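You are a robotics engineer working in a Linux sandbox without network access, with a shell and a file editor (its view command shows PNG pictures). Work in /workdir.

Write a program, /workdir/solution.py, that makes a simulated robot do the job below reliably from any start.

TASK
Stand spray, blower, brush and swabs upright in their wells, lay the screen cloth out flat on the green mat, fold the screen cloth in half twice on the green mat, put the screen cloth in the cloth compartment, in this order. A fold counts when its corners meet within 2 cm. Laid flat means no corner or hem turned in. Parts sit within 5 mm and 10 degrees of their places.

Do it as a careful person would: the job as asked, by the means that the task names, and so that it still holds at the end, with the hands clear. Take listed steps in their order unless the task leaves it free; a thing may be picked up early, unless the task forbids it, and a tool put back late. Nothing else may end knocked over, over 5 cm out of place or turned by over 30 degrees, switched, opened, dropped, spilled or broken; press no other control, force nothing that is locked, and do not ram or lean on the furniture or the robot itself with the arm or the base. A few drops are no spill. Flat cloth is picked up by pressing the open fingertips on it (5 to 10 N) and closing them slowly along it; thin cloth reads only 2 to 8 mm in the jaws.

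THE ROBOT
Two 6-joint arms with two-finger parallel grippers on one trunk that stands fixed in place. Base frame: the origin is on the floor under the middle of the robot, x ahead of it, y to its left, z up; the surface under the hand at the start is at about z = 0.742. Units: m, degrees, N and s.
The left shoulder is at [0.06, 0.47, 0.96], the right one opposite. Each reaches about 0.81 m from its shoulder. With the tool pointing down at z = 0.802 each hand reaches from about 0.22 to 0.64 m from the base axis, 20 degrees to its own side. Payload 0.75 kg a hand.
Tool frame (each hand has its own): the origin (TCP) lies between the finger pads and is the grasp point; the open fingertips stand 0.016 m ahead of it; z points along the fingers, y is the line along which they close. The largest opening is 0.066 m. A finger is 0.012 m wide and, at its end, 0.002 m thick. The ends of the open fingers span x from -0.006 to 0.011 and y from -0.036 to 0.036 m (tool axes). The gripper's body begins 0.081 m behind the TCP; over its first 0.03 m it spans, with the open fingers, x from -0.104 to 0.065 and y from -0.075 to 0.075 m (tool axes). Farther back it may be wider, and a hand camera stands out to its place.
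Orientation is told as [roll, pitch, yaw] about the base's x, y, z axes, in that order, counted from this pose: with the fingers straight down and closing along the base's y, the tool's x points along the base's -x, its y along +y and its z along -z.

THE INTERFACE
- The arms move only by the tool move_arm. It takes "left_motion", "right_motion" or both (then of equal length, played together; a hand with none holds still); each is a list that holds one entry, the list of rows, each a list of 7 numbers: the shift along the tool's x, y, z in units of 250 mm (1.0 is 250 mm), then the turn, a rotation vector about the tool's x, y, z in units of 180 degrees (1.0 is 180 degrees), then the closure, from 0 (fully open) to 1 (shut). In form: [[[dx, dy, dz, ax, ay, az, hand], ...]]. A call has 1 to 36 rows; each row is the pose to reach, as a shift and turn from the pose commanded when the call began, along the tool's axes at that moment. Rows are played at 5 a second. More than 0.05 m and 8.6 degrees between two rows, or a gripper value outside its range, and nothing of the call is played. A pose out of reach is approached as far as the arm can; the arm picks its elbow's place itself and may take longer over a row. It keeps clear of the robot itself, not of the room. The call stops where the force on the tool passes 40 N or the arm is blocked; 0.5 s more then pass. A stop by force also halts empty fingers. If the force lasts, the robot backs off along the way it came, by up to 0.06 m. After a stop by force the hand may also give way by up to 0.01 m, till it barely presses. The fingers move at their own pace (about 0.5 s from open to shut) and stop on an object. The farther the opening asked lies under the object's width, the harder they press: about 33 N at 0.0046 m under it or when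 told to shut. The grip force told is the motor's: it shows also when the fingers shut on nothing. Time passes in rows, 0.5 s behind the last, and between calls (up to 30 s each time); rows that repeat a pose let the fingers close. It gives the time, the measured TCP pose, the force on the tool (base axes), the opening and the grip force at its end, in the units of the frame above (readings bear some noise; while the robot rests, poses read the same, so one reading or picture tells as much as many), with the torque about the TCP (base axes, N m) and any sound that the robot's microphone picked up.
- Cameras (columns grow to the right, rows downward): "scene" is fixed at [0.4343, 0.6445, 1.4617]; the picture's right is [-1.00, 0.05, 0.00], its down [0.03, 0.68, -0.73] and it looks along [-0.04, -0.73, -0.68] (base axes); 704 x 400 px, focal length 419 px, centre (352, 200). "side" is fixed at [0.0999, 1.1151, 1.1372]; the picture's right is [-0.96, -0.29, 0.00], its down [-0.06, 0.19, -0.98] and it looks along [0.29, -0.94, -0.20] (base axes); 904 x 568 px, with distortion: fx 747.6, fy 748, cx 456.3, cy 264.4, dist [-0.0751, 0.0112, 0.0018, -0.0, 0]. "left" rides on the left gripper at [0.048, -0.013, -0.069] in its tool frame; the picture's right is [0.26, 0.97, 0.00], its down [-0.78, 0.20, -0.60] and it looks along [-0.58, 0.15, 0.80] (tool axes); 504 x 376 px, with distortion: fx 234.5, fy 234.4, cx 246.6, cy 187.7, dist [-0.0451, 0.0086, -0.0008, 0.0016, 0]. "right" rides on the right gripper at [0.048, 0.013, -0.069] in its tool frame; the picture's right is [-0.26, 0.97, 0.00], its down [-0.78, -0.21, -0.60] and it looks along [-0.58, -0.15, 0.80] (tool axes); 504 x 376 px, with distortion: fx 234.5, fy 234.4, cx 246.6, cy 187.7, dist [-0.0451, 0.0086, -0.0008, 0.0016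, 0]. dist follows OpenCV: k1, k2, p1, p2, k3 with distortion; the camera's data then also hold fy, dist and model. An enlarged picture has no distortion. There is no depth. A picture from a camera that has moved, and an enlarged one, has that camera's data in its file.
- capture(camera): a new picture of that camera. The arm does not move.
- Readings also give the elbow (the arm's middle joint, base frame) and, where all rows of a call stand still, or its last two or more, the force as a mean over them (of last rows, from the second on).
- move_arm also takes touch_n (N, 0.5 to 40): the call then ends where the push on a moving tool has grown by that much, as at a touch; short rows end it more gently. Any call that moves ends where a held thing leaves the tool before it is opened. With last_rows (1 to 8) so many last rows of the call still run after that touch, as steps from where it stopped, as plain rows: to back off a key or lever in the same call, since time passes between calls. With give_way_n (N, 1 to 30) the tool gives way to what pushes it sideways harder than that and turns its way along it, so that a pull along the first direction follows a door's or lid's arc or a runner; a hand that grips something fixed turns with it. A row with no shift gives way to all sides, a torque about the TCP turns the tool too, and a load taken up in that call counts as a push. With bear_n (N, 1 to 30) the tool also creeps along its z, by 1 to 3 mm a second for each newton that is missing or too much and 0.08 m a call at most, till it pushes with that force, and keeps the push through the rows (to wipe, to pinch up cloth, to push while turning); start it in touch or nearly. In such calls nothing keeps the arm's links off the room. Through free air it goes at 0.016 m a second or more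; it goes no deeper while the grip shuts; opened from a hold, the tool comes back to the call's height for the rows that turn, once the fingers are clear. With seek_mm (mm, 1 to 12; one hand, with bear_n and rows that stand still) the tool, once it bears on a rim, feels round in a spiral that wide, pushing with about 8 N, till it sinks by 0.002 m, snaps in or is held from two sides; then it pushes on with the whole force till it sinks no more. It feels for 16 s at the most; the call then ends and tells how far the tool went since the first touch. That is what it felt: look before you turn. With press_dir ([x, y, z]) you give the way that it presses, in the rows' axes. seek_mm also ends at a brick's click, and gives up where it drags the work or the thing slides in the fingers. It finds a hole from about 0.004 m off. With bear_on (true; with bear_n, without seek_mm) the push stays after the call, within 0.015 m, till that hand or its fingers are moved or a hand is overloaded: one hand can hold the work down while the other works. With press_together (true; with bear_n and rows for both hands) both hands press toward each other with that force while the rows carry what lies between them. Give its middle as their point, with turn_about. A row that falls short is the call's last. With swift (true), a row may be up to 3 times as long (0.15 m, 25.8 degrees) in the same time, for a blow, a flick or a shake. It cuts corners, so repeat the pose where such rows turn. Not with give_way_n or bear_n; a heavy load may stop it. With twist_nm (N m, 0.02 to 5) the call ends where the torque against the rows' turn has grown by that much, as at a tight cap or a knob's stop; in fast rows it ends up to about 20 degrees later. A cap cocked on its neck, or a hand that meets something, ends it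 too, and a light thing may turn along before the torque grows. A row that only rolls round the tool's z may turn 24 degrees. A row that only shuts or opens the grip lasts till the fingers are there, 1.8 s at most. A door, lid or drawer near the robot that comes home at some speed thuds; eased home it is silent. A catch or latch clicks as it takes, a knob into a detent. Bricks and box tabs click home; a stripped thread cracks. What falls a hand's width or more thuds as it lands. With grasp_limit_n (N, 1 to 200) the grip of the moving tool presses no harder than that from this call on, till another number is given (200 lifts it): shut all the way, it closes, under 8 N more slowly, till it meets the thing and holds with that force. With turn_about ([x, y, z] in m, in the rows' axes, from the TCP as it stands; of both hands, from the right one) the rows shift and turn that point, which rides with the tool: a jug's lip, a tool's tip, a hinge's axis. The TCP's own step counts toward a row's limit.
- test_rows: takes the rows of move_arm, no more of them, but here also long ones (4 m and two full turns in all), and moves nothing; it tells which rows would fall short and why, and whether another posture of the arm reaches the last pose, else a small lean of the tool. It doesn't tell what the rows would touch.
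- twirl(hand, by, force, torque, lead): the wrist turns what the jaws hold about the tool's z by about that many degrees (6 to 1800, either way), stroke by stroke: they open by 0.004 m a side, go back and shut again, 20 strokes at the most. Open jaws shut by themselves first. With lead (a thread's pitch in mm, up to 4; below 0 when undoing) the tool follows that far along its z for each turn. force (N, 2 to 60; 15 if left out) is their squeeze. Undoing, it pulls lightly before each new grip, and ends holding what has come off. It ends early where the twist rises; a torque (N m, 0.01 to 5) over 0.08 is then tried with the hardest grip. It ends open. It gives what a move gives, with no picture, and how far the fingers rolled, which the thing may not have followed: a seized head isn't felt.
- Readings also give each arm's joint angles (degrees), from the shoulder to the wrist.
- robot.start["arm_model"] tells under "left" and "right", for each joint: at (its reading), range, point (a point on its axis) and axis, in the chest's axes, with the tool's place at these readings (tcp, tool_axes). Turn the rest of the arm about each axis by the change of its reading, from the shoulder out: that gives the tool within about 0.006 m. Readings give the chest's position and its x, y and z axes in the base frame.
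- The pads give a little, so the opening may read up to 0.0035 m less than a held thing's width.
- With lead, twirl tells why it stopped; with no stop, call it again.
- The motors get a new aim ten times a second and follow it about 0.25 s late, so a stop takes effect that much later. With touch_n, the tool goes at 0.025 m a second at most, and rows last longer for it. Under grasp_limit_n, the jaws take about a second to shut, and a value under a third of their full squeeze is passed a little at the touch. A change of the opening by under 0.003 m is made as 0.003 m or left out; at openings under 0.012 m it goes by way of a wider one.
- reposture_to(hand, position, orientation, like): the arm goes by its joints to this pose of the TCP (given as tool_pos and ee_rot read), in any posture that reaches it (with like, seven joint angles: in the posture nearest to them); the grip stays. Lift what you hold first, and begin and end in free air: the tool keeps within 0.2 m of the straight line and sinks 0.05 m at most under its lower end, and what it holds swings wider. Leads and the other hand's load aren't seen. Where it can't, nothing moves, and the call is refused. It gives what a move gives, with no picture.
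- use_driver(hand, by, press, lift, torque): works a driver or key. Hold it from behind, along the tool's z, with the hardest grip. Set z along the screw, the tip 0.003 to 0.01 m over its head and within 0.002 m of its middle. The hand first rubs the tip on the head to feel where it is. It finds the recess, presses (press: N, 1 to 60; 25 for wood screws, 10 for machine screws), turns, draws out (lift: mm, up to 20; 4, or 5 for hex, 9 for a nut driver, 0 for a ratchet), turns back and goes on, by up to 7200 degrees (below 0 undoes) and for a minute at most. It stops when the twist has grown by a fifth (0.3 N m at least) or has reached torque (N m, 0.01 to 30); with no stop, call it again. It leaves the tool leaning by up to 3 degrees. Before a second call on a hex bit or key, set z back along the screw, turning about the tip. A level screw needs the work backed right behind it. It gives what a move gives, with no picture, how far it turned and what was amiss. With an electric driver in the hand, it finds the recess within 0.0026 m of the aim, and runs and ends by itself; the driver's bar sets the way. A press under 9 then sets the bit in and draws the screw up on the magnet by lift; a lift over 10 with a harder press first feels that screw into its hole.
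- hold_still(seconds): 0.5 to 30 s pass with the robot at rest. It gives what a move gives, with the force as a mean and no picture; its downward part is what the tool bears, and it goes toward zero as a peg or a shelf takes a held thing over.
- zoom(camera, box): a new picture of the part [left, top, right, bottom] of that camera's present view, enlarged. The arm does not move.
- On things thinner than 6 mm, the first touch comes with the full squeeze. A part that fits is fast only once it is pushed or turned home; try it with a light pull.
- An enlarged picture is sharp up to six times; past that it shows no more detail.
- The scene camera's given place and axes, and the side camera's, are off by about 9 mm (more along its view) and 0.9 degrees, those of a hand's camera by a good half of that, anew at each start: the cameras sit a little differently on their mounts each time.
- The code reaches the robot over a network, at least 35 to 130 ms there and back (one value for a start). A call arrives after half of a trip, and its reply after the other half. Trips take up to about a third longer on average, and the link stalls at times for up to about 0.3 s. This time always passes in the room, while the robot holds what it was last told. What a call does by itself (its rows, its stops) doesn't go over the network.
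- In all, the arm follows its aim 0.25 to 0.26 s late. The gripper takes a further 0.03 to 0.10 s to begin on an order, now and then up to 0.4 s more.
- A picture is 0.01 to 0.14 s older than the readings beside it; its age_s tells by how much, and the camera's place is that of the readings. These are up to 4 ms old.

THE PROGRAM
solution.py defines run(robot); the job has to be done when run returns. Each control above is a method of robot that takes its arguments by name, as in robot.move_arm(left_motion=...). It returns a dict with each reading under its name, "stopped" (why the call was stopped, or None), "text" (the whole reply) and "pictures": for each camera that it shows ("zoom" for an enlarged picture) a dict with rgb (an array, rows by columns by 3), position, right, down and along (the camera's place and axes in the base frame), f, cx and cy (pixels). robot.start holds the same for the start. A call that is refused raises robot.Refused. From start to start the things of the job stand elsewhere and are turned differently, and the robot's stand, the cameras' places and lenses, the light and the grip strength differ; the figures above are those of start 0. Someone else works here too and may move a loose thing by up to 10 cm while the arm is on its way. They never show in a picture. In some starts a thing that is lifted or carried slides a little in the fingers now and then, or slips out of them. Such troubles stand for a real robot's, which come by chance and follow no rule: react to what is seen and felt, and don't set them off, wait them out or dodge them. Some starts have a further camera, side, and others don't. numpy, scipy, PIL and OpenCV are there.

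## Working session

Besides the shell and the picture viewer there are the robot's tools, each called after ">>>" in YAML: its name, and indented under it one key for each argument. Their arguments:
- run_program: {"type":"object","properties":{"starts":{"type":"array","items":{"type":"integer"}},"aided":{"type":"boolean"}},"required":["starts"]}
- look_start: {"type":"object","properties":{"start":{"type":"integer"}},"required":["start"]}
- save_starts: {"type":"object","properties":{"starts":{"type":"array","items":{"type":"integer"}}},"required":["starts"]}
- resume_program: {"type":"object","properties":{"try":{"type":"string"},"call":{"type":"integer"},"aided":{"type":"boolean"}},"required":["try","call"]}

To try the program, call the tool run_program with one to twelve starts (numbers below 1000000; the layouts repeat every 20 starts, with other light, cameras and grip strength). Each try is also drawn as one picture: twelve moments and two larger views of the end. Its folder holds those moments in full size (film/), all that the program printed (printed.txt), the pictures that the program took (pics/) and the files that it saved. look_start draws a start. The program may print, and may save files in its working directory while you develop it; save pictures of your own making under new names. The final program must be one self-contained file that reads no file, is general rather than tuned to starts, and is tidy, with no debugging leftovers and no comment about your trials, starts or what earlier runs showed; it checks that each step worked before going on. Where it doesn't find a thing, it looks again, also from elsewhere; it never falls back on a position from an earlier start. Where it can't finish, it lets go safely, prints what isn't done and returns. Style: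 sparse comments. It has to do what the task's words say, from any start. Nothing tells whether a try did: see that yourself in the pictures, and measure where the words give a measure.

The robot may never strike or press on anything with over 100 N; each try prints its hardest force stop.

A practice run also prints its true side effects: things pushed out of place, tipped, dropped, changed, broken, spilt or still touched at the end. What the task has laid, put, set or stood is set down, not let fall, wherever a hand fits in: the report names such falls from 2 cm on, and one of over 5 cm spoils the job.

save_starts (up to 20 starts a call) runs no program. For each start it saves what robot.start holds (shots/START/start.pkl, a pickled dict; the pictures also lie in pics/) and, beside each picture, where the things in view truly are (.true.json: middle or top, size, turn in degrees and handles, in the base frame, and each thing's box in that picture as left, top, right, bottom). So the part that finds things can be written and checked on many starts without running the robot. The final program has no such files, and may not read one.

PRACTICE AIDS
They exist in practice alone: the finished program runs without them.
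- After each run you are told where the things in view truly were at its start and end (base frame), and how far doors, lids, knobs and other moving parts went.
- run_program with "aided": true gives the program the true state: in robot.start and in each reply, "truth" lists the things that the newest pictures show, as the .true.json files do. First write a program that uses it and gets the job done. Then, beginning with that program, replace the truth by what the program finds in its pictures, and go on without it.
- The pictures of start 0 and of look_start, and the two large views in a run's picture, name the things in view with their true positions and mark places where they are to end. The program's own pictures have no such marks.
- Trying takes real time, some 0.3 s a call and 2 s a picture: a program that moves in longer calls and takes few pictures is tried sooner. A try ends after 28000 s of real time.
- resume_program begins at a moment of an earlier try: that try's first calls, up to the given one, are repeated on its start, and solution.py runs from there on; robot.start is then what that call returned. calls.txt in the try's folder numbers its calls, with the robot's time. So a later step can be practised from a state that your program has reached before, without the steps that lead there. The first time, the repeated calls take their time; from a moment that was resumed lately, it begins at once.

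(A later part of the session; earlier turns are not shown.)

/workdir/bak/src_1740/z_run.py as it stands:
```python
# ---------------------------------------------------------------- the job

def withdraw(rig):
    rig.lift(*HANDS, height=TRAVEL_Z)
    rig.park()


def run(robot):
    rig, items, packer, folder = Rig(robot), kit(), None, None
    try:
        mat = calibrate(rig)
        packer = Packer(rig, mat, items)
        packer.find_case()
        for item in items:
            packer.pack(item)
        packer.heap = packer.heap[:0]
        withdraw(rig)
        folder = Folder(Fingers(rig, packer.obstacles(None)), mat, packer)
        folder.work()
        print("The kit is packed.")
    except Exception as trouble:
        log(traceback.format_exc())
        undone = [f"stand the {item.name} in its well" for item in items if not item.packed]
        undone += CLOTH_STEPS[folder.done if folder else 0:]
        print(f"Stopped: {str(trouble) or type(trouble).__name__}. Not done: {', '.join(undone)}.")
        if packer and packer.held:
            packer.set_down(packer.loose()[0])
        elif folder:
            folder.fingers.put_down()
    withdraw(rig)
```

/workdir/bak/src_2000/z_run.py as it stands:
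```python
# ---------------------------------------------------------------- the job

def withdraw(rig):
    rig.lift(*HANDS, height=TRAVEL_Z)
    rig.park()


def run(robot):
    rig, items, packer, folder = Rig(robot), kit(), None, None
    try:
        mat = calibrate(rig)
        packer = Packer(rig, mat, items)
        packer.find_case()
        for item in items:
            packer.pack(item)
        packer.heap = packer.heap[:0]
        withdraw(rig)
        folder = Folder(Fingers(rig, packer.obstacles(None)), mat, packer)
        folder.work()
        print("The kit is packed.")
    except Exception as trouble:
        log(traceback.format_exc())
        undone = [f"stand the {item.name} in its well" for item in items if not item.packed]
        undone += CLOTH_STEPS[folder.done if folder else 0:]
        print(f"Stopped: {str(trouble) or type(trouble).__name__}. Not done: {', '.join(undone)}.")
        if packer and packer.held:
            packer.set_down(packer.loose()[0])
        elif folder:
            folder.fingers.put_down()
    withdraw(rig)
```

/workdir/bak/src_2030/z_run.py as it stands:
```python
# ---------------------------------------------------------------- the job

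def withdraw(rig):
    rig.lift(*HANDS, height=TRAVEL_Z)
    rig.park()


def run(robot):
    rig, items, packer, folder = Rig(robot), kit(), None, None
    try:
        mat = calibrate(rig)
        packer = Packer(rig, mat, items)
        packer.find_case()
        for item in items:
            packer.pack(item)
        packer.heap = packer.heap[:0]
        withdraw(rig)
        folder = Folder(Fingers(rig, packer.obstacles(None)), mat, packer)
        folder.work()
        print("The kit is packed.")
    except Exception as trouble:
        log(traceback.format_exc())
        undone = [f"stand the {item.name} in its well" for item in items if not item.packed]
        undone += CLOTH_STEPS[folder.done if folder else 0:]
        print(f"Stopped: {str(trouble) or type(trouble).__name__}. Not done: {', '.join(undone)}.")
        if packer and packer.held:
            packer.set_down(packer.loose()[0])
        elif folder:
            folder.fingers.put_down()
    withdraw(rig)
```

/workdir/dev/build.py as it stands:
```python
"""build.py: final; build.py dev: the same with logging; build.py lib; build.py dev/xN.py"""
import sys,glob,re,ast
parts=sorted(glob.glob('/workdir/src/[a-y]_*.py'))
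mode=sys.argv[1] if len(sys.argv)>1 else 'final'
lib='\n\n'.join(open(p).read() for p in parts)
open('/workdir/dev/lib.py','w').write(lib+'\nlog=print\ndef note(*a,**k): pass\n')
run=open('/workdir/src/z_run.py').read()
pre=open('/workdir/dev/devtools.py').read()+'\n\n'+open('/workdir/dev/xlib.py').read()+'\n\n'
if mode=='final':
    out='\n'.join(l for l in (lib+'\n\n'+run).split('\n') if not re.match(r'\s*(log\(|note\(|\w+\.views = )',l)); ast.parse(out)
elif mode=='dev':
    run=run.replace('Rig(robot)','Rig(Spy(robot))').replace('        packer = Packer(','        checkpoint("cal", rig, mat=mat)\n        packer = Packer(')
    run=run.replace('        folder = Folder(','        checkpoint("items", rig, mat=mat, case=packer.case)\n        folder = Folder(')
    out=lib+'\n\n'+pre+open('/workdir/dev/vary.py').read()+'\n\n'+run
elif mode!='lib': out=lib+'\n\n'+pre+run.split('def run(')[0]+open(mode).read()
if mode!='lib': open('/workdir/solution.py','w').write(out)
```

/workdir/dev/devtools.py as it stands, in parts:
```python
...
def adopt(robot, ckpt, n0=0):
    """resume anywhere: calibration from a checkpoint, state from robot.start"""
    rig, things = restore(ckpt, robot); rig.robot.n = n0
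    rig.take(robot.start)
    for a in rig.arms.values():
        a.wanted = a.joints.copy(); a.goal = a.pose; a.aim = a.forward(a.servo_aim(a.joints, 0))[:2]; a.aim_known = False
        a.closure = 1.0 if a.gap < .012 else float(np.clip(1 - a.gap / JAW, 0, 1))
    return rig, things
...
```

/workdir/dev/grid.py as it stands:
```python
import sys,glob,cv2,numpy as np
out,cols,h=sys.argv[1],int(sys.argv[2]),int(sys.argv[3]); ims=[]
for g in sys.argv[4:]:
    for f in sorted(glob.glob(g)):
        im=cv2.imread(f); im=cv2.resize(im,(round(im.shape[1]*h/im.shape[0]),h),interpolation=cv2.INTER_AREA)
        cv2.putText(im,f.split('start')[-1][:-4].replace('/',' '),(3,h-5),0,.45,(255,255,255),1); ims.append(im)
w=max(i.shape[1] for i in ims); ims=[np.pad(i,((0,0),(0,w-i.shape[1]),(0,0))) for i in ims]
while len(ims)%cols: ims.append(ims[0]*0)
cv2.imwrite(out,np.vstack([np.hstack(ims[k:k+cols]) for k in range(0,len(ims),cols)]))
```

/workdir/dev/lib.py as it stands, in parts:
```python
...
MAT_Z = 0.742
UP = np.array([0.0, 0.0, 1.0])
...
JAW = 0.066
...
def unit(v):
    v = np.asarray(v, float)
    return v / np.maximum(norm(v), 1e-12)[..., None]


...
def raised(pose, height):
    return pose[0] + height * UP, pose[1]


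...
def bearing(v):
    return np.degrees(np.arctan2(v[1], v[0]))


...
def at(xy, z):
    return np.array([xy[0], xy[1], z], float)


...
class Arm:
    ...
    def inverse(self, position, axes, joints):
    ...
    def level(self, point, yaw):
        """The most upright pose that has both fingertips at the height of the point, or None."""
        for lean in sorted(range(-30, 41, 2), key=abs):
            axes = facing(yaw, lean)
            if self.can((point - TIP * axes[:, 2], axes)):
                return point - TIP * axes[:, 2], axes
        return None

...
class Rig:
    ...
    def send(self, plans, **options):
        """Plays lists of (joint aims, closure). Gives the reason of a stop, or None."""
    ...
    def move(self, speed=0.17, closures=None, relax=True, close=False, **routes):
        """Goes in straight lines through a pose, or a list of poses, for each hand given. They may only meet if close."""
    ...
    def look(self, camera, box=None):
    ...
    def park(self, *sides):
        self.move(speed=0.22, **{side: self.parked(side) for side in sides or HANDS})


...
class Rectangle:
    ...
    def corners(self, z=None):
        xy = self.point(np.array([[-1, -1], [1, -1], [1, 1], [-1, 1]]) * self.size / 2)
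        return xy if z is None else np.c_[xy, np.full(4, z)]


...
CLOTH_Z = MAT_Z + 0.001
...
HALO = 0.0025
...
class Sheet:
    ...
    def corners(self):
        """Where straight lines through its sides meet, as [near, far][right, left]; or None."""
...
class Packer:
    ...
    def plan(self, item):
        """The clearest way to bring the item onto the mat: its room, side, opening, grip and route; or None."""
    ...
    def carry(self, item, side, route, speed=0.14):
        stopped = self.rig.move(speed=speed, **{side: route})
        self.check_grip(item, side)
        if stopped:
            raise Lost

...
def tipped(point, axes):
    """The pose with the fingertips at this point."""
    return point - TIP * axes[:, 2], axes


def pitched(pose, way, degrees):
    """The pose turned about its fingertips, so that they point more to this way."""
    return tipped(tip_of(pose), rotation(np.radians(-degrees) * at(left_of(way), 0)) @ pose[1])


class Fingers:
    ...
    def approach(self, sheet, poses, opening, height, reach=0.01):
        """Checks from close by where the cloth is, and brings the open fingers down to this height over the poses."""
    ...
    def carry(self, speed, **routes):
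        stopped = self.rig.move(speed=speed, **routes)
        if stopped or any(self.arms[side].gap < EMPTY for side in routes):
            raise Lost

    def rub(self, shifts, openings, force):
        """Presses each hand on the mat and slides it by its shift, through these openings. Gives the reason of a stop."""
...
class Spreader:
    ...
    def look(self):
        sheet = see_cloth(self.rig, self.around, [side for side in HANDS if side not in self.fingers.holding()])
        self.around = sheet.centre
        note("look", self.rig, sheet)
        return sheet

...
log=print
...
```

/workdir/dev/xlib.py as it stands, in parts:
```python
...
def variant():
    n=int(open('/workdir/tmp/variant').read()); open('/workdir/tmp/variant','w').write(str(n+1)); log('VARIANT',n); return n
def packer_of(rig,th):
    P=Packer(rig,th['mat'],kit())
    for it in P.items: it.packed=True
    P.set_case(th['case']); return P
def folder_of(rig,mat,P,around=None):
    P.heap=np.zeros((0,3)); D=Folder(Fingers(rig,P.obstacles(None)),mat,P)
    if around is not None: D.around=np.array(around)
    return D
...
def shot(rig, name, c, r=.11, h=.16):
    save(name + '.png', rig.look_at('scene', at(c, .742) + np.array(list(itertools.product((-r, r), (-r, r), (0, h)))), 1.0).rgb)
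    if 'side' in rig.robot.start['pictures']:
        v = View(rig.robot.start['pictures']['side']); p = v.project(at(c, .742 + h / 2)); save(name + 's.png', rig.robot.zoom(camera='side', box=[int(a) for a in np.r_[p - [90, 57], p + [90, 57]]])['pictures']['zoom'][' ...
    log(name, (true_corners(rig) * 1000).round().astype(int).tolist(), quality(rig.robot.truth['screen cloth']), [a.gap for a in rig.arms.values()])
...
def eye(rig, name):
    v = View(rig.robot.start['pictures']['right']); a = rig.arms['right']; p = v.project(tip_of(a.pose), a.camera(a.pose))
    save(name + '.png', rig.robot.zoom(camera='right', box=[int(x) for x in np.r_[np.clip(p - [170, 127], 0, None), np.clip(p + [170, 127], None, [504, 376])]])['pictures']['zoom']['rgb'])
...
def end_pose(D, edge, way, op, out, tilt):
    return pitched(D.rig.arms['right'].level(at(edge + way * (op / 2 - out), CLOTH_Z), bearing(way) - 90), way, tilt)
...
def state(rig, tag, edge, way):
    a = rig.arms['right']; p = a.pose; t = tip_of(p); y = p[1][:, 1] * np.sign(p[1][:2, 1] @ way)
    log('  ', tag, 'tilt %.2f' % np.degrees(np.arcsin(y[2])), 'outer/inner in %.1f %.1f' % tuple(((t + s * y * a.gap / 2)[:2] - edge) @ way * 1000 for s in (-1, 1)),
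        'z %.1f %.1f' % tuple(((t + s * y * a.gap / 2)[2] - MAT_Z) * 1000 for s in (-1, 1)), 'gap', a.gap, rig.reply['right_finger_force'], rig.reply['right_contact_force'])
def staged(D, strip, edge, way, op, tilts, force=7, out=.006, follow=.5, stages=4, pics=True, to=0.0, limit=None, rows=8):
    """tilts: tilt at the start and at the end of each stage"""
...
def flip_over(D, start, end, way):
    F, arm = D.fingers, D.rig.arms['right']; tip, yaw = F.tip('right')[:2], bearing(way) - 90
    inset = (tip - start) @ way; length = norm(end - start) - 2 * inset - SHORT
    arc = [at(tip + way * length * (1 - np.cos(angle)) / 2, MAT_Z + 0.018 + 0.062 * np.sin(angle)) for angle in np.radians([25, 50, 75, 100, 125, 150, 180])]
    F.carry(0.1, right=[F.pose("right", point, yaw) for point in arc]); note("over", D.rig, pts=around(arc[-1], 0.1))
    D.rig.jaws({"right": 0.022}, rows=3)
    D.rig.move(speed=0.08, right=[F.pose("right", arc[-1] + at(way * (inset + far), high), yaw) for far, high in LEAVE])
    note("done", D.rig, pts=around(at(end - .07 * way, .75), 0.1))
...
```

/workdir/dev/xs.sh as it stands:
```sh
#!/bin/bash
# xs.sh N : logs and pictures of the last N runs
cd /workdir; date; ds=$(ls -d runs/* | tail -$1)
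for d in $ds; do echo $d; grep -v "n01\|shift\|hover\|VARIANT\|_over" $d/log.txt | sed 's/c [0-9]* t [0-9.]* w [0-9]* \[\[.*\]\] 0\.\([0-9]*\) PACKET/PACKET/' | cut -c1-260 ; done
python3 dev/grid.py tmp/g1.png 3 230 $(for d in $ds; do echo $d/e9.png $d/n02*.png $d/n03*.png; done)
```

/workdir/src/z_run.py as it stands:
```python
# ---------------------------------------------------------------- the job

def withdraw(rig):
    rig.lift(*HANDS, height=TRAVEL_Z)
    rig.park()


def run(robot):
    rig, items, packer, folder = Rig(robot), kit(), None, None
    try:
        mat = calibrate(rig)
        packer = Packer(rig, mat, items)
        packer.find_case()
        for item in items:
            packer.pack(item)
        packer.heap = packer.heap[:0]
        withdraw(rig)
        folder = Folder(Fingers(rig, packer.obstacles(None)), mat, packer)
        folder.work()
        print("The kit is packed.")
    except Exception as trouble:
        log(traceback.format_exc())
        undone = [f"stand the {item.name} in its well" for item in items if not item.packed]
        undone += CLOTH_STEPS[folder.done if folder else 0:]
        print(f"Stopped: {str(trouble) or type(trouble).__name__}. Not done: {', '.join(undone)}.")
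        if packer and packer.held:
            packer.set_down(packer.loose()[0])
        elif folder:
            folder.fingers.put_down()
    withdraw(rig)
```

```bash
cd /workdir
cat > dev/x41.py <<'E'
def run(robot):
  try:
    rig, th = adopt(robot, '/workdir/runs/082_start92/items.ckpt', 395); mat = th['mat']; P = packer_of(rig, th)
    D = folder_of(rig, mat, P, (.40, -.09)); v = variant(); F = D.fingers; a = rig.arms['right']
    strip = D.look(); start, end = strip.corners().mean(0); way = unit(end - start); rig.park('left'); edge = start + HALO * way
    if v == 0:
        F.approach(strip, {'right': end_pose(D, edge, way, .036, -.007, 0)}, .036, .002)
        F.rub({'right': way * .008}, np.linspace(.036, .026, 4)[1:], 5); state(rig, 'pre', edge, way); eye(rig, 'e0')
        rig.move(speed=.06, right=[raised(a.goal, .004), raised(a.goal, .05)]); eye(rig, 'e1')
        staged(D, None, edge, way, .036, [2] * 2, stages=1, pics=False)
    elif v == 1:
        F.approach(strip, {'right': end_pose(D, edge, way, .036, .008, 2)}, .036, .002)
        F.rub({'right': way * .012}, [.036] * 3, 4); state(rig, 'pre', edge, way); eye(rig, 'e0')
        F.rub({'right': way * .018}, np.linspace(.036, 0, 9)[1:], 7)
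        F.carry(0.06, right=[raised(a.goal, 0.004), raised(a.goal, 0.014)]); state(rig, 'up', edge, way); eye(rig, 'e9')
    else:
        staged(D, strip, edge, way, .044, [0] * 2, stages=1, pics=False, out=-.003, force=10)
    flip_over(D, start, end, way)
  except Exception: log(traceback.format_exc())
E
sed -i 's#echo $d/e9.png#echo $d/e?.png#; s#g1.png 3 230#g1.png ${2:-3} 230#' dev/xs.sh
echo 0 > tmp/variant; python3 dev/build.py dev/x41.py
```

```text
(no output)
```

>>> resume_program:
  try: "082_start92"
  call: 395
  aided: true

```text
start 92: the program ran to its end; ended at 727 s after 30 calls; force stops 0; side effects: none; picture: runs/098_start92/film.png
truly, at the start (base frame, m): spray bottle middle [0.671, 0.18, 0.799], turned -5.0 degrees; air blower middle [0.531, 0.235, 0.802], turned -98.0 degrees; dust brush middle [0.54, 0.17, 0.795], turned -102.0 degrees; swab tube middle [0.41, 0.357, 0.784], turned 119.0 degrees; screen cloth middle [0.33, 0.152, 0.759], its own corners [[0.305, 0.256, 0.741], [0.335, 0.163, 0.741], [0.421, 0.034, 0.743], [0.272, 0.184, 0.772]], 20% lying open; green mat top [0.46, -0.12, 0.742], turned 90.0 degrees; cloth compartment top [0.386, -0.455, 0.744], turned -90.0 degrees; sound lead middle [0.376, 0.575, 0.743]; video plug middle [0.511, 0.671, 0.746], turned -90.0 degrees; sound plug middle [0.513, 0.604, 0.745], turned -90.0 degrees; sound plug middle [0.513, 0.546, 0.745], turned -90.0 degrees; network lead middle [0.376, 0.45, 0.743]; network plug middle [0.512, 0.479, 0.747], turned -90.0 degrees; network plug middle [0.512, 0.421, 0.747], turned -90.0 degrees
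truly, at the end (base frame, m): spray bottle middle [0.523, -0.38, 0.803], turned -52.0 degrees; air blower middle [0.523, -0.436, 0.806], turned -113.0 degrees; dust brush middle [0.522, -0.489, 0.799], turned -120.0 degrees; swab tube middle [0.523, -0.533, 0.788], turned 78.0 degrees; screen cloth middle [0.394, -0.019, 0.748], its own corners [[0.46, 0.049, 0.743], [0.454, 0.041, 0.754], [0.46, 0.066, 0.743], [0.467, 0.042, 0.745]], 28% lying open; green mat top [0.46, -0.12, 0.742], turned 90.0 degrees; cloth compartment top [0.386, -0.455, 0.744], turned -90.0 degrees; sound lead middle [0.376, 0.575, 0.743]; network lead middle [0.376, 0.45, 0.743]; sound plug middle [0.513, 0.546, 0.745], turned -90.0 degrees; network plug middle [0.512, 0.479, 0.747], turned -90.0 degrees; sound plug middle [0.513, 0.604, 0.745], turned -90.0 degrees; network plug middle [0.512, 0.421, 0.747], turned -90.0 degrees; video plug middle [0.511, 0.671, 0.746], turned -90.0 degrees
```

>>> resume_program:
  try: "082_start92"
  call: 395
  aided: true

```text
start 92: the program ran to its end; ended at 722 s after 23 calls; force stops 0; side effects: none; picture: runs/099_start92/film.png
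truly, at the start (base frame, m): spray bottle middle [0.671, 0.18, 0.799], turned -5.0 degrees; air blower middle [0.531, 0.235, 0.802], turned -98.0 degrees; dust brush middle [0.54, 0.17, 0.795], turned -102.0 degrees; swab tube middle [0.41, 0.357, 0.784], turned 119.0 degrees; screen cloth middle [0.33, 0.152, 0.759], its own corners [[0.305, 0.256, 0.741], [0.335, 0.163, 0.741], [0.421, 0.034, 0.743], [0.272, 0.184, 0.772]], 20% lying open; green mat top [0.46, -0.12, 0.742], turned 90.0 degrees; cloth compartment top [0.386, -0.455, 0.744], turned -90.0 degrees; sound lead middle [0.376, 0.575, 0.743]; video plug middle [0.511, 0.671, 0.746], turned -90.0 degrees; sound plug middle [0.513, 0.604, 0.745], turned -90.0 degrees; sound plug middle [0.513, 0.546, 0.745], turned -90.0 degrees; network lead middle [0.376, 0.45, 0.743]; network plug middle [0.512, 0.479, 0.747], turned -90.0 degrees; network plug middle [0.512, 0.421, 0.747], turned -90.0 degrees
truly, at the end (base frame, m): spray bottle middle [0.523, -0.38, 0.803], turned -52.0 degrees; air blower middle [0.523, -0.436, 0.806], turned -113.0 degrees; dust brush middle [0.522, -0.489, 0.799], turned -120.0 degrees; swab tube middle [0.523, -0.533, 0.788], turned 78.0 degrees; screen cloth middle [0.393, -0.014, 0.747], its own corners [[0.46, 0.049, 0.743], [0.457, 0.057, 0.748], [0.455, 0.073, 0.743], [0.466, 0.043, 0.744]], 27% lying open; green mat top [0.46, -0.12, 0.742], turned 90.0 degrees; cloth compartment top [0.386, -0.455, 0.744], turned -90.0 degrees; sound lead middle [0.376, 0.575, 0.743]; network lead middle [0.376, 0.45, 0.743]; sound plug middle [0.513, 0.546, 0.745], turned -90.0 degrees; network plug middle [0.512, 0.479, 0.747], turned -90.0 degrees; sound plug middle [0.513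, 0.604, 0.745], turned -90.0 degrees; network plug middle [0.512, 0.421, 0.747], turned -90.0 degrees; video plug middle [0.511, 0.671, 0.746], turned -90.0 degrees
```

>>> resume_program:
  try: "082_start92"
  call: 395
  aided: true

```text
start 92: the program ran to its end; ended at 715 s after 20 calls; force stops 0; side effects: none; picture: runs/100_start92/film.png
truly, at the start (base frame, m): spray bottle middle [0.671, 0.18, 0.799], turned -5.0 degrees; air blower middle [0.531, 0.235, 0.802], turned -98.0 degrees; dust brush middle [0.54, 0.17, 0.795], turned -102.0 degrees; swab tube middle [0.41, 0.357, 0.784], turned 119.0 degrees; screen cloth middle [0.33, 0.152, 0.759], its own corners [[0.305, 0.256, 0.741], [0.335, 0.163, 0.741], [0.421, 0.034, 0.743], [0.272, 0.184, 0.772]], 20% lying open; green mat top [0.46, -0.12, 0.742], turned 90.0 degrees; cloth compartment top [0.386, -0.455, 0.744], turned -90.0 degrees; sound lead middle [0.376, 0.575, 0.743]; video plug middle [0.511, 0.671, 0.746], turned -90.0 degrees; sound plug middle [0.513, 0.604, 0.745], turned -90.0 degrees; sound plug middle [0.513, 0.546, 0.745], turned -90.0 degrees; network lead middle [0.376, 0.45, 0.743]; network plug middle [0.512, 0.479, 0.747], turned -90.0 degrees; network plug middle [0.512, 0.421, 0.747], turned -90.0 degrees
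truly, at the end (base frame, m): spray bottle middle [0.523, -0.38, 0.803], turned -52.0 degrees; air blower middle [0.523, -0.436, 0.806], turned -113.0 degrees; dust brush middle [0.522, -0.489, 0.799], turned -120.0 degrees; swab tube middle [0.523, -0.533, 0.788], turned 78.0 degrees; screen cloth middle [0.403, -0.048, 0.75], its own corners [[0.458, 0.046, 0.743], [0.467, -0.161, 0.743], [0.464, -0.017, 0.749], [0.467, 0.035, 0.747]], 30% lying open; green mat top [0.46, -0.12, 0.742], turned 90.0 degrees; cloth compartment top [0.386, -0.455, 0.744], turned -90.0 degrees; sound lead middle [0.376, 0.575, 0.743]; network lead middle [0.376, 0.45, 0.743]; sound plug middle [0.513, 0.546, 0.745], turned -90.0 degrees; network plug middle [0.512, 0.479, 0.747], turned -90.0 degrees; sound plug middle [0.513, 0.604, 0.745], turned -90.0 degrees; network plug middle [0.512, 0.421, 0.747], turned -90.0 degrees; video plug middle [0.511, 0.671, 0.746], turned -90.0 degrees
```

```bash
cd /workdir; dev/xs.sh 3 4
```

```text
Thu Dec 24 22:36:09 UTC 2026
runs/098_start92
   pre tilt -0.04 outer/inner in 17.3 43.4 z 1.8 1.8 gap 0.0261 0.4 [-9.1, -5.9, 8.3]
   press tilt 2.12 outer/inner in -5.4 30.0 z -0.3 1.0 gap 0.0354 0.1 [-5.7, -3.9, 15.5]
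   stage tilt 2.08 outer/inner in 23.9 26.8 z 1.3 1.5 gap 0.0029 5.7 [-8.6, -10.0, 10.2]
   up tilt 1.98 outer/inner in 23.4 26.3 z 14.5 14.6 gap 0.0029 5.8 [-2.4, -0.4, -1.8]
n03_done PACKET max 27 [[0, -1, 1], [-6, -8, 12], [0, 16, 1], [7, -8, 3]] top 25 [0.066, 0.0218] 
runs/099_start92
   pre tilt 1.91 outer/inner in 1.6 37.1 z -0.1 1.1 gap 0.0355 0.1 [-10.5, -9.9, 8.3]
   up tilt 1.76 outer/inner in 34.2 38.2 z 12.3 12.4 gap 0.004 6.2 [-2.9, -2.6, -1.5]
n03_done PACKET max 31 [[1, -6, 1], [-3, 2, 6], [-5, 18, 1], [7, -12, 2]] top 21 [0.066, 0.0222] 
runs/100_start92
   press tilt 0.35 outer/inner in 4.9 49.6 z 1.2 1.5 gap 0.0447 1.6 [-3.7, -2.5, 21.1]
   stage tilt 0.03 outer/inner in 39.1 45.7 z 1.8 1.8 gap 0.0066 5.4 [-8.3, -13.1, 14.3]
   up tilt -0.36 outer/inner in 41.4 43.6 z 10.8 10.8 gap 0.0022 25.4 [-4.3, -3.7, -2.4]
n03_done c 415 t 715.0 w 46 [[0.458, 0.046, 0.743], [0.467, -0.161, 0.743], [0.464, -0.017, 0.749], [0.467, 0.035, 0.747]] 0.3  [0.066, 0.022] 
```

View /workdir/tmp/g1.png

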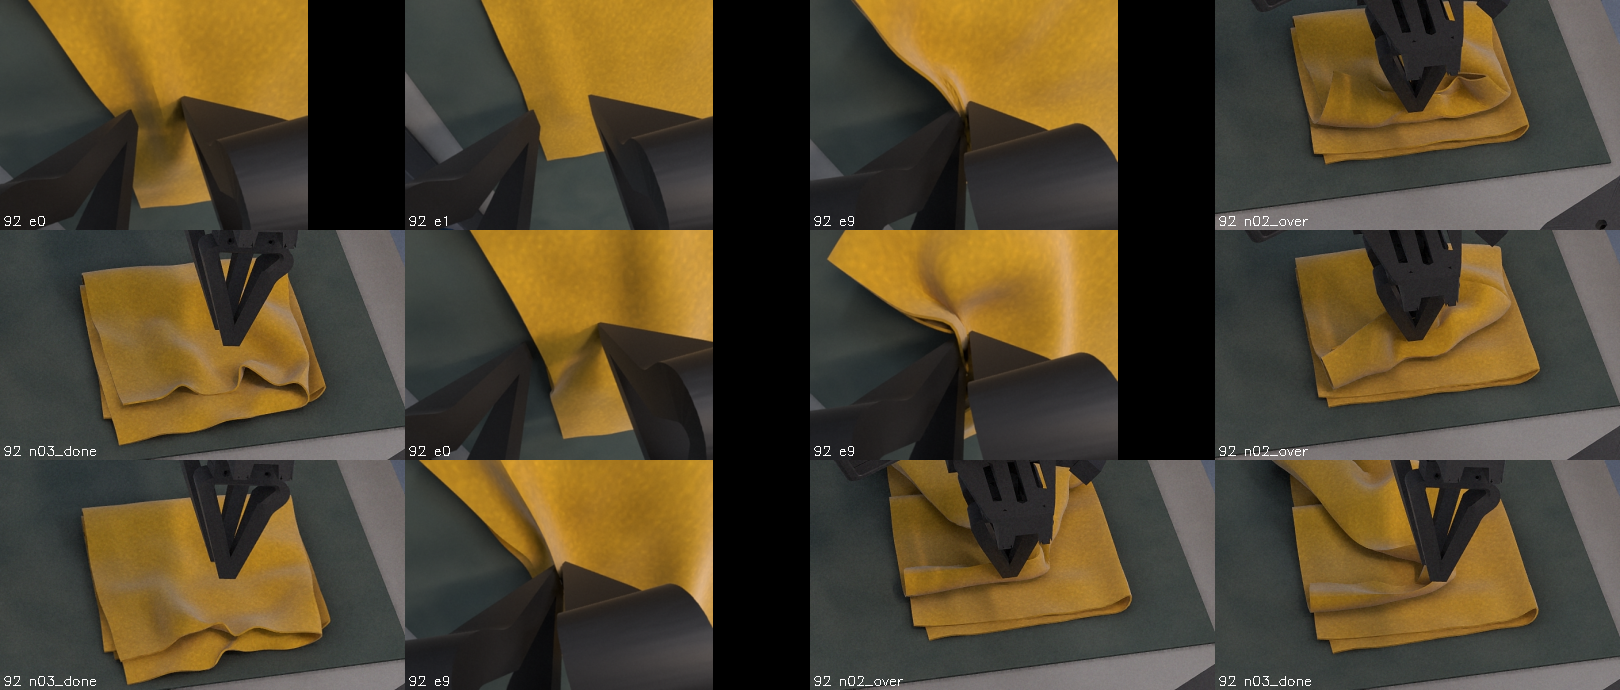

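```bash
cd /workdir; cat > dev/x41.py <<'E'
def run(robot):
  try:
    rig, th = adopt(robot, '/workdir/runs/082_start92/items.ckpt', 395); mat = th['mat']; P = packer_of(rig, th)
    D = folder_of(rig, mat, P, (.40, -.09)); v = variant(); F = D.fingers; a = rig.arms['right']
    strip = D.look(); start, end = strip.corners().mean(0); way = unit(end - start); rig.park('left'); edge = start + HALO * way
    op, tilt, push, more = [(.05, 25, .03, .008), (.06, 12, .03, .01), (.066, 2, .034, .008)][v]
    axes = pitched(a.level(at(edge, CLOTH_Z), bearing(way) - 90), way, tilt)[1]; y = axes[:, 1] * np.sign(axes[:2, 1] @ way)
    F.approach(strip, {'right': tipped(at(edge - .006 * way, MAT_Z + .001) + y * op / 2, axes)}, op, .002)
    F.rub({'right': way * (push + .004)}, [op] * 6, 4); state(rig, 'pre', edge, way); eye(rig, 'e0'); shot(rig, 'e1', edge + .04 * way, .07, .03)
    base = a.aim; plan = []
    for k in range(1, 9):
        plan.append((a.inverse(base[0] + (-y * op / 2 + at(way, 0) * more + (.002 if v < 2 else .004) * UP) * k / 8, base[1], a.wanted), 1 - op * (1 - k / 8) / JAW))
    rig.send({'right': plan}); a.goal, a.wanted, a.aim_known = a.pose, a.joints, False; state(rig, 'shut', edge, way)
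    F.carry(0.06, right=[raised(a.goal, 0.004), raised(a.goal, 0.014)]); state(rig, 'up', edge, way); eye(rig, 'e9')
    flip_over(D, start, end, way)
  except Exception: log(traceback.format_exc())
E
echo 0 > tmp/variant; python3 dev/build.py dev/x41.py
```

```text
(no output)
```

>>> resume_program:
  try: "082_start92"
  call: 395
  aided: true

```text
start 92: the program ran to its end; ended at 720 s after 26 calls; force stops 0; side effects: none; picture: runs/101_start92/film.png
truly, at the start (base frame, m): spray bottle middle [0.671, 0.18, 0.799], turned -5.0 degrees; air blower middle [0.531, 0.235, 0.802], turned -98.0 degrees; dust brush middle [0.54, 0.17, 0.795], turned -102.0 degrees; swab tube middle [0.41, 0.357, 0.784], turned 119.0 degrees; screen cloth middle [0.33, 0.152, 0.759], its own corners [[0.305, 0.256, 0.741], [0.335, 0.163, 0.741], [0.421, 0.034, 0.743], [0.272, 0.184, 0.772]], 20% lying open; green mat top [0.46, -0.12, 0.742], turned 90.0 degrees; cloth compartment top [0.386, -0.455, 0.744], turned -90.0 degrees; sound lead middle [0.376, 0.575, 0.743]; video plug middle [0.511, 0.671, 0.746], turned -90.0 degrees; sound plug middle [0.513, 0.604, 0.745], turned -90.0 degrees; sound plug middle [0.513, 0.546, 0.745], turned -90.0 degrees; network lead middle [0.376, 0.45, 0.743]; network plug middle [0.512, 0.479, 0.747], turned -90.0 degrees; network plug middle [0.512, 0.421, 0.747], turned -90.0 degrees
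truly, at the end (base frame, m): spray bottle middle [0.523, -0.38, 0.803], turned -52.0 degrees; air blower middle [0.523, -0.436, 0.806], turned -113.0 degrees; dust brush middle [0.522, -0.489, 0.799], turned -120.0 degrees; swab tube middle [0.523, -0.533, 0.788], turned 78.0 degrees; screen cloth middle [0.392, -0.025, 0.747], its own corners [[0.46, 0.049, 0.743], [0.37, -0.039, 0.75], [0.462, 0.053, 0.746], [0.467, 0.043, 0.746]], 27% lying open; green mat top [0.46, -0.12, 0.742], turned 90.0 degrees; cloth compartment top [0.386, -0.455, 0.744], turned -90.0 degrees; sound lead middle [0.376, 0.575, 0.743]; network lead middle [0.376, 0.45, 0.743]; sound plug middle [0.513, 0.546, 0.745], turned -90.0 degrees; network plug middle [0.512, 0.479, 0.747], turned -90.0 degrees; sound plug middle [0.513, 0.604, 0.745], turned -90.0 degrees; network plug middle [0.512, 0.421, 0.747], turned -90.0 degrees; video plug middle [0.511, 0.671, 0.746], turned -90.0 degrees
```

>>> resume_program:
  try: "082_start92"
  call: 395
  aided: true

```text
start 92: the program ran to its end; ended at 720 s after 26 calls; force stops 0; side effects: none; picture: runs/102_start92/film.png
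truly, at the start (base frame, m): spray bottle middle [0.671, 0.18, 0.799], turned -5.0 degrees; air blower middle [0.531, 0.235, 0.802], turned -98.0 degrees; dust brush middle [0.54, 0.17, 0.795], turned -102.0 degrees; swab tube middle [0.41, 0.357, 0.784], turned 119.0 degrees; screen cloth middle [0.33, 0.152, 0.759], its own corners [[0.305, 0.256, 0.741], [0.335, 0.163, 0.741], [0.421, 0.034, 0.743], [0.272, 0.184, 0.772]], 20% lying open; green mat top [0.46, -0.12, 0.742], turned 90.0 degrees; cloth compartment top [0.386, -0.455, 0.744], turned -90.0 degrees; sound lead middle [0.376, 0.575, 0.743]; video plug middle [0.511, 0.671, 0.746], turned -90.0 degrees; sound plug middle [0.513, 0.604, 0.745], turned -90.0 degrees; sound plug middle [0.513, 0.546, 0.745], turned -90.0 degrees; network lead middle [0.376, 0.45, 0.743]; network plug middle [0.512, 0.479, 0.747], turned -90.0 degrees; network plug middle [0.512, 0.421, 0.747], turned -90.0 degrees
truly, at the end (base frame, m): spray bottle middle [0.523, -0.38, 0.803], turned -52.0 degrees; air blower middle [0.523, -0.436, 0.806], turned -113.0 degrees; dust brush middle [0.522, -0.489, 0.799], turned -120.0 degrees; swab tube middle [0.523, -0.533, 0.788], turned 78.0 degrees; screen cloth middle [0.394, -0.013, 0.748], its own corners [[0.457, 0.039, 0.743], [0.397, -0.023, 0.773], [0.471, 0.079, 0.743], [0.461, 0.034, 0.744]], 29% lying open; green mat top [0.46, -0.12, 0.742], turned 90.0 degrees; cloth compartment top [0.386, -0.455, 0.744], turned -90.0 degrees; sound lead middle [0.376, 0.575, 0.743]; network lead middle [0.376, 0.45, 0.743]; sound plug middle [0.513, 0.546, 0.745], turned -90.0 degrees; network plug middle [0.512, 0.479, 0.747], turned -90.0 degrees; sound plug middle [0.513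, 0.604, 0.745], turned -90.0 degrees; network plug middle [0.512, 0.421, 0.747], turned -90.0 degrees; video plug middle [0.511, 0.671, 0.746], turned -90.0 degrees
```

>>> resume_program:
  try: "082_start92"
  call: 395
  aided: true

```text
start 92: the program ran to its end; ended at 719 s after 25 calls; force stops 0; side effects: none; picture: runs/103_start92/film.png
truly, at the start (base frame, m): spray bottle middle [0.671, 0.18, 0.799], turned -5.0 degrees; air blower middle [0.531, 0.235, 0.802], turned -98.0 degrees; dust brush middle [0.54, 0.17, 0.795], turned -102.0 degrees; swab tube middle [0.41, 0.357, 0.784], turned 119.0 degrees; screen cloth middle [0.33, 0.152, 0.759], its own corners [[0.305, 0.256, 0.741], [0.335, 0.163, 0.741], [0.421, 0.034, 0.743], [0.272, 0.184, 0.772]], 20% lying open; green mat top [0.46, -0.12, 0.742], turned 90.0 degrees; cloth compartment top [0.386, -0.455, 0.744], turned -90.0 degrees; sound lead middle [0.376, 0.575, 0.743]; video plug middle [0.511, 0.671, 0.746], turned -90.0 degrees; sound plug middle [0.513, 0.604, 0.745], turned -90.0 degrees; sound plug middle [0.513, 0.546, 0.745], turned -90.0 degrees; network lead middle [0.376, 0.45, 0.743]; network plug middle [0.512, 0.479, 0.747], turned -90.0 degrees; network plug middle [0.512, 0.421, 0.747], turned -90.0 degrees
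truly, at the end (base frame, m): spray bottle middle [0.523, -0.38, 0.803], turned -52.0 degrees; air blower middle [0.523, -0.436, 0.806], turned -113.0 degrees; dust brush middle [0.522, -0.489, 0.799], turned -120.0 degrees; swab tube middle [0.523, -0.533, 0.788], turned 78.0 degrees; screen cloth middle [0.395, -0.018, 0.749], its own corners [[0.458, 0.046, 0.743], [0.446, -0.019, 0.764], [0.459, 0.078, 0.748], [0.468, 0.033, 0.747]], 25% lying open; green mat top [0.46, -0.12, 0.742], turned 90.0 degrees; cloth compartment top [0.386, -0.455, 0.744], turned -90.0 degrees; sound lead middle [0.376, 0.575, 0.743]; network lead middle [0.376, 0.45, 0.743]; sound plug middle [0.513, 0.546, 0.745], turned -90.0 degrees; network plug middle [0.512, 0.479, 0.747], turned -90.0 degrees; sound plug middle [0.513, 0.604, 0.745], turned -90.0 degrees; network plug middle [0.512, 0.421, 0.747], turned -90.0 degrees; video plug middle [0.511, 0.671, 0.746], turned -90.0 degrees
```

```bash
cd /workdir; sed -i 's#$d/n02\*.png $d/n03\*.png#$d/n0[23]*.png#' dev/xs.sh; dev/xs.sh 3 5
```

```text
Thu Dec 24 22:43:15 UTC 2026
runs/101_start92
   pre tilt 24.57 outer/inner in 23.9 69.5 z 2.3 23.2 gap 0.0501 0.1 [-9.9, -5.7, 5.5]
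e1 [[460, 49, 743], [448, -248, 743], [453, -250, 744], [466, 43, 748]] STRIP [5, -2, 1]=5 [6, -6, 5]=9 [0.066, 0.0501]
   shut tilt 25.28 outer/inner in 37.4 40.2 z 8.7 10.1 gap 0.0031 7.1 [3.5, 3.2, 5.7]
   up tilt 25.41 outer/inner in 37.1 39.7 z 26.0 27.3 gap 0.0029 6.4 [6.9, 4.1, -2.5]
n03_done c 421 t 719.6 w 63 [[0.46, 0.049, 0.743], [0.37, -0.039, 0.75], [0.462, 0.053, 0.746], [0.467, 0.043, 0.746]] 0.27  [0.066, 0.0216] 
runs/102_start92
   pre tilt 11.53 outer/inner in 20.5 79.9 z 0.1 12.2 gap 0.0606 1.5 [-11.8, -12.5, 8.2]
e1 [[460, 49, 743], [451, -248, 743], [456, -249, 744], [466, 43, 748]] STRIP [5, -1, 1]=5 [6, -6, 5]=9 [0.066, 0.0606]
   shut tilt 12.14 outer/inner in 42.2 45.4 z 2.3 3.0 gap 0.0032 26.1 [9.6, 12.1, 4.1]
   up tilt 12.20 outer/inner in 42.5 45.5 z 18.6 19.3 gap 0.0031 25.4 [3.2, 3.5, -2.9]
n03_done c 421 t 720.0 w 76 [[0.457, 0.039, 0.743], [0.397, -0.023, 0.773], [0.471, 0.079, 0.743], [0.461, 0.034, 0.744]] 0.29  [0.066, 0.0225] 
runs/103_start92
   pre tilt 1.65 outer/inner in 24.7 90.6 z -0.4 1.5 gap 0.066 0.0 [-10.7, -14.7, 10.6]
e1 [[460, 49, 743], [450, -227, 743], [455, -229, 744], [466, 44, 748]] STRIP [5, -2, 1]=5 [6, -5, 5]=9 [0.066, 0.066]
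   shut tilt 2.39 outer/inner in 43.1 50.6 z 0.9 1.2 gap 0.0075 4.3 [11.3, 12.9, 3.3]
   up tilt 2.18 outer/inner in 44.8 48.0 z 15.5 15.7 gap 0.0032 24.6 [-0.2, -0.3, -1.5]
n03_done c 420 t 718.5 w 76 [[0.458, 0.046, 0.743], [0.446, -0.019, 0.764], [0.459, 0.078, 0.748], [0.468, 0.033, 0.747]] 0.25  [0.066, 0.0215] 
```

View /workdir/tmp/g1.png

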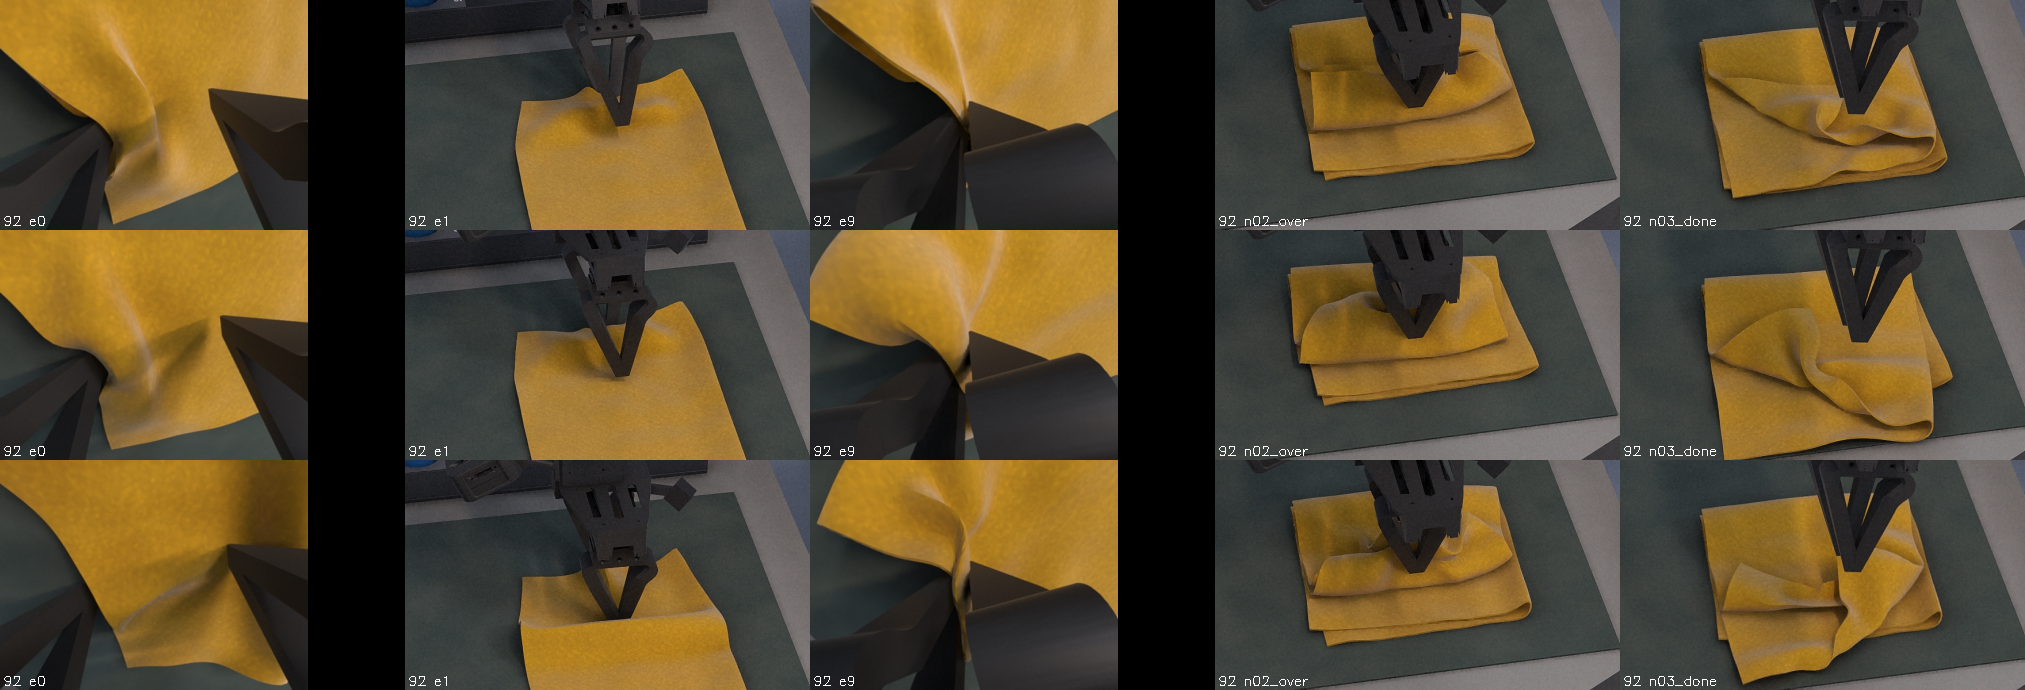

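```bash
cd /workdir; python3 dev/grid.py tmp/g1.png 3 330 runs/082_start87/n47_scooped.png runs/082_start87/n48_over.png runs/082_start87/n49_look.png runs/082_start84/n48_scooped.png runs/082_start84/n49_over.png runs/082_start84/n50_look.png runs/082_start94/n51_scooped.png runs/082_start94/n52_over.png runs/082_start94/n53_look.png runs/082_start92/n51_scooped.png runs/082_start92/n52_over.png runs/082_start92/n53_look.png; ls runs/081*/ runs/080*/ | head -50 | tr '\n' ' '
```

```text
runs/080_start72/: calls.txt e0.png e1.png e2.png e3.png film film.png log.txt n01_look.pkl n01_look.png n02_look.pkl n02_look.png pics printed.txt s1.png s1s.png s2.png s2s.png s3.png s3s.png s9.png s9s.png solution.py  runs/081_start72/: calls.txt film film.png log.txt n01_look.pkl n01_look.png n02_scooped.png n03_over.png n04_look.pkl n04_look.png n05_scooped.png n06_inside.png n07_seated_spray.png n08_seated_blower.png n09_seated_brush.png n10_seated_swabs.png n11_stowed.pkl n11_stowed.png pics printed.txt solution.py 
```

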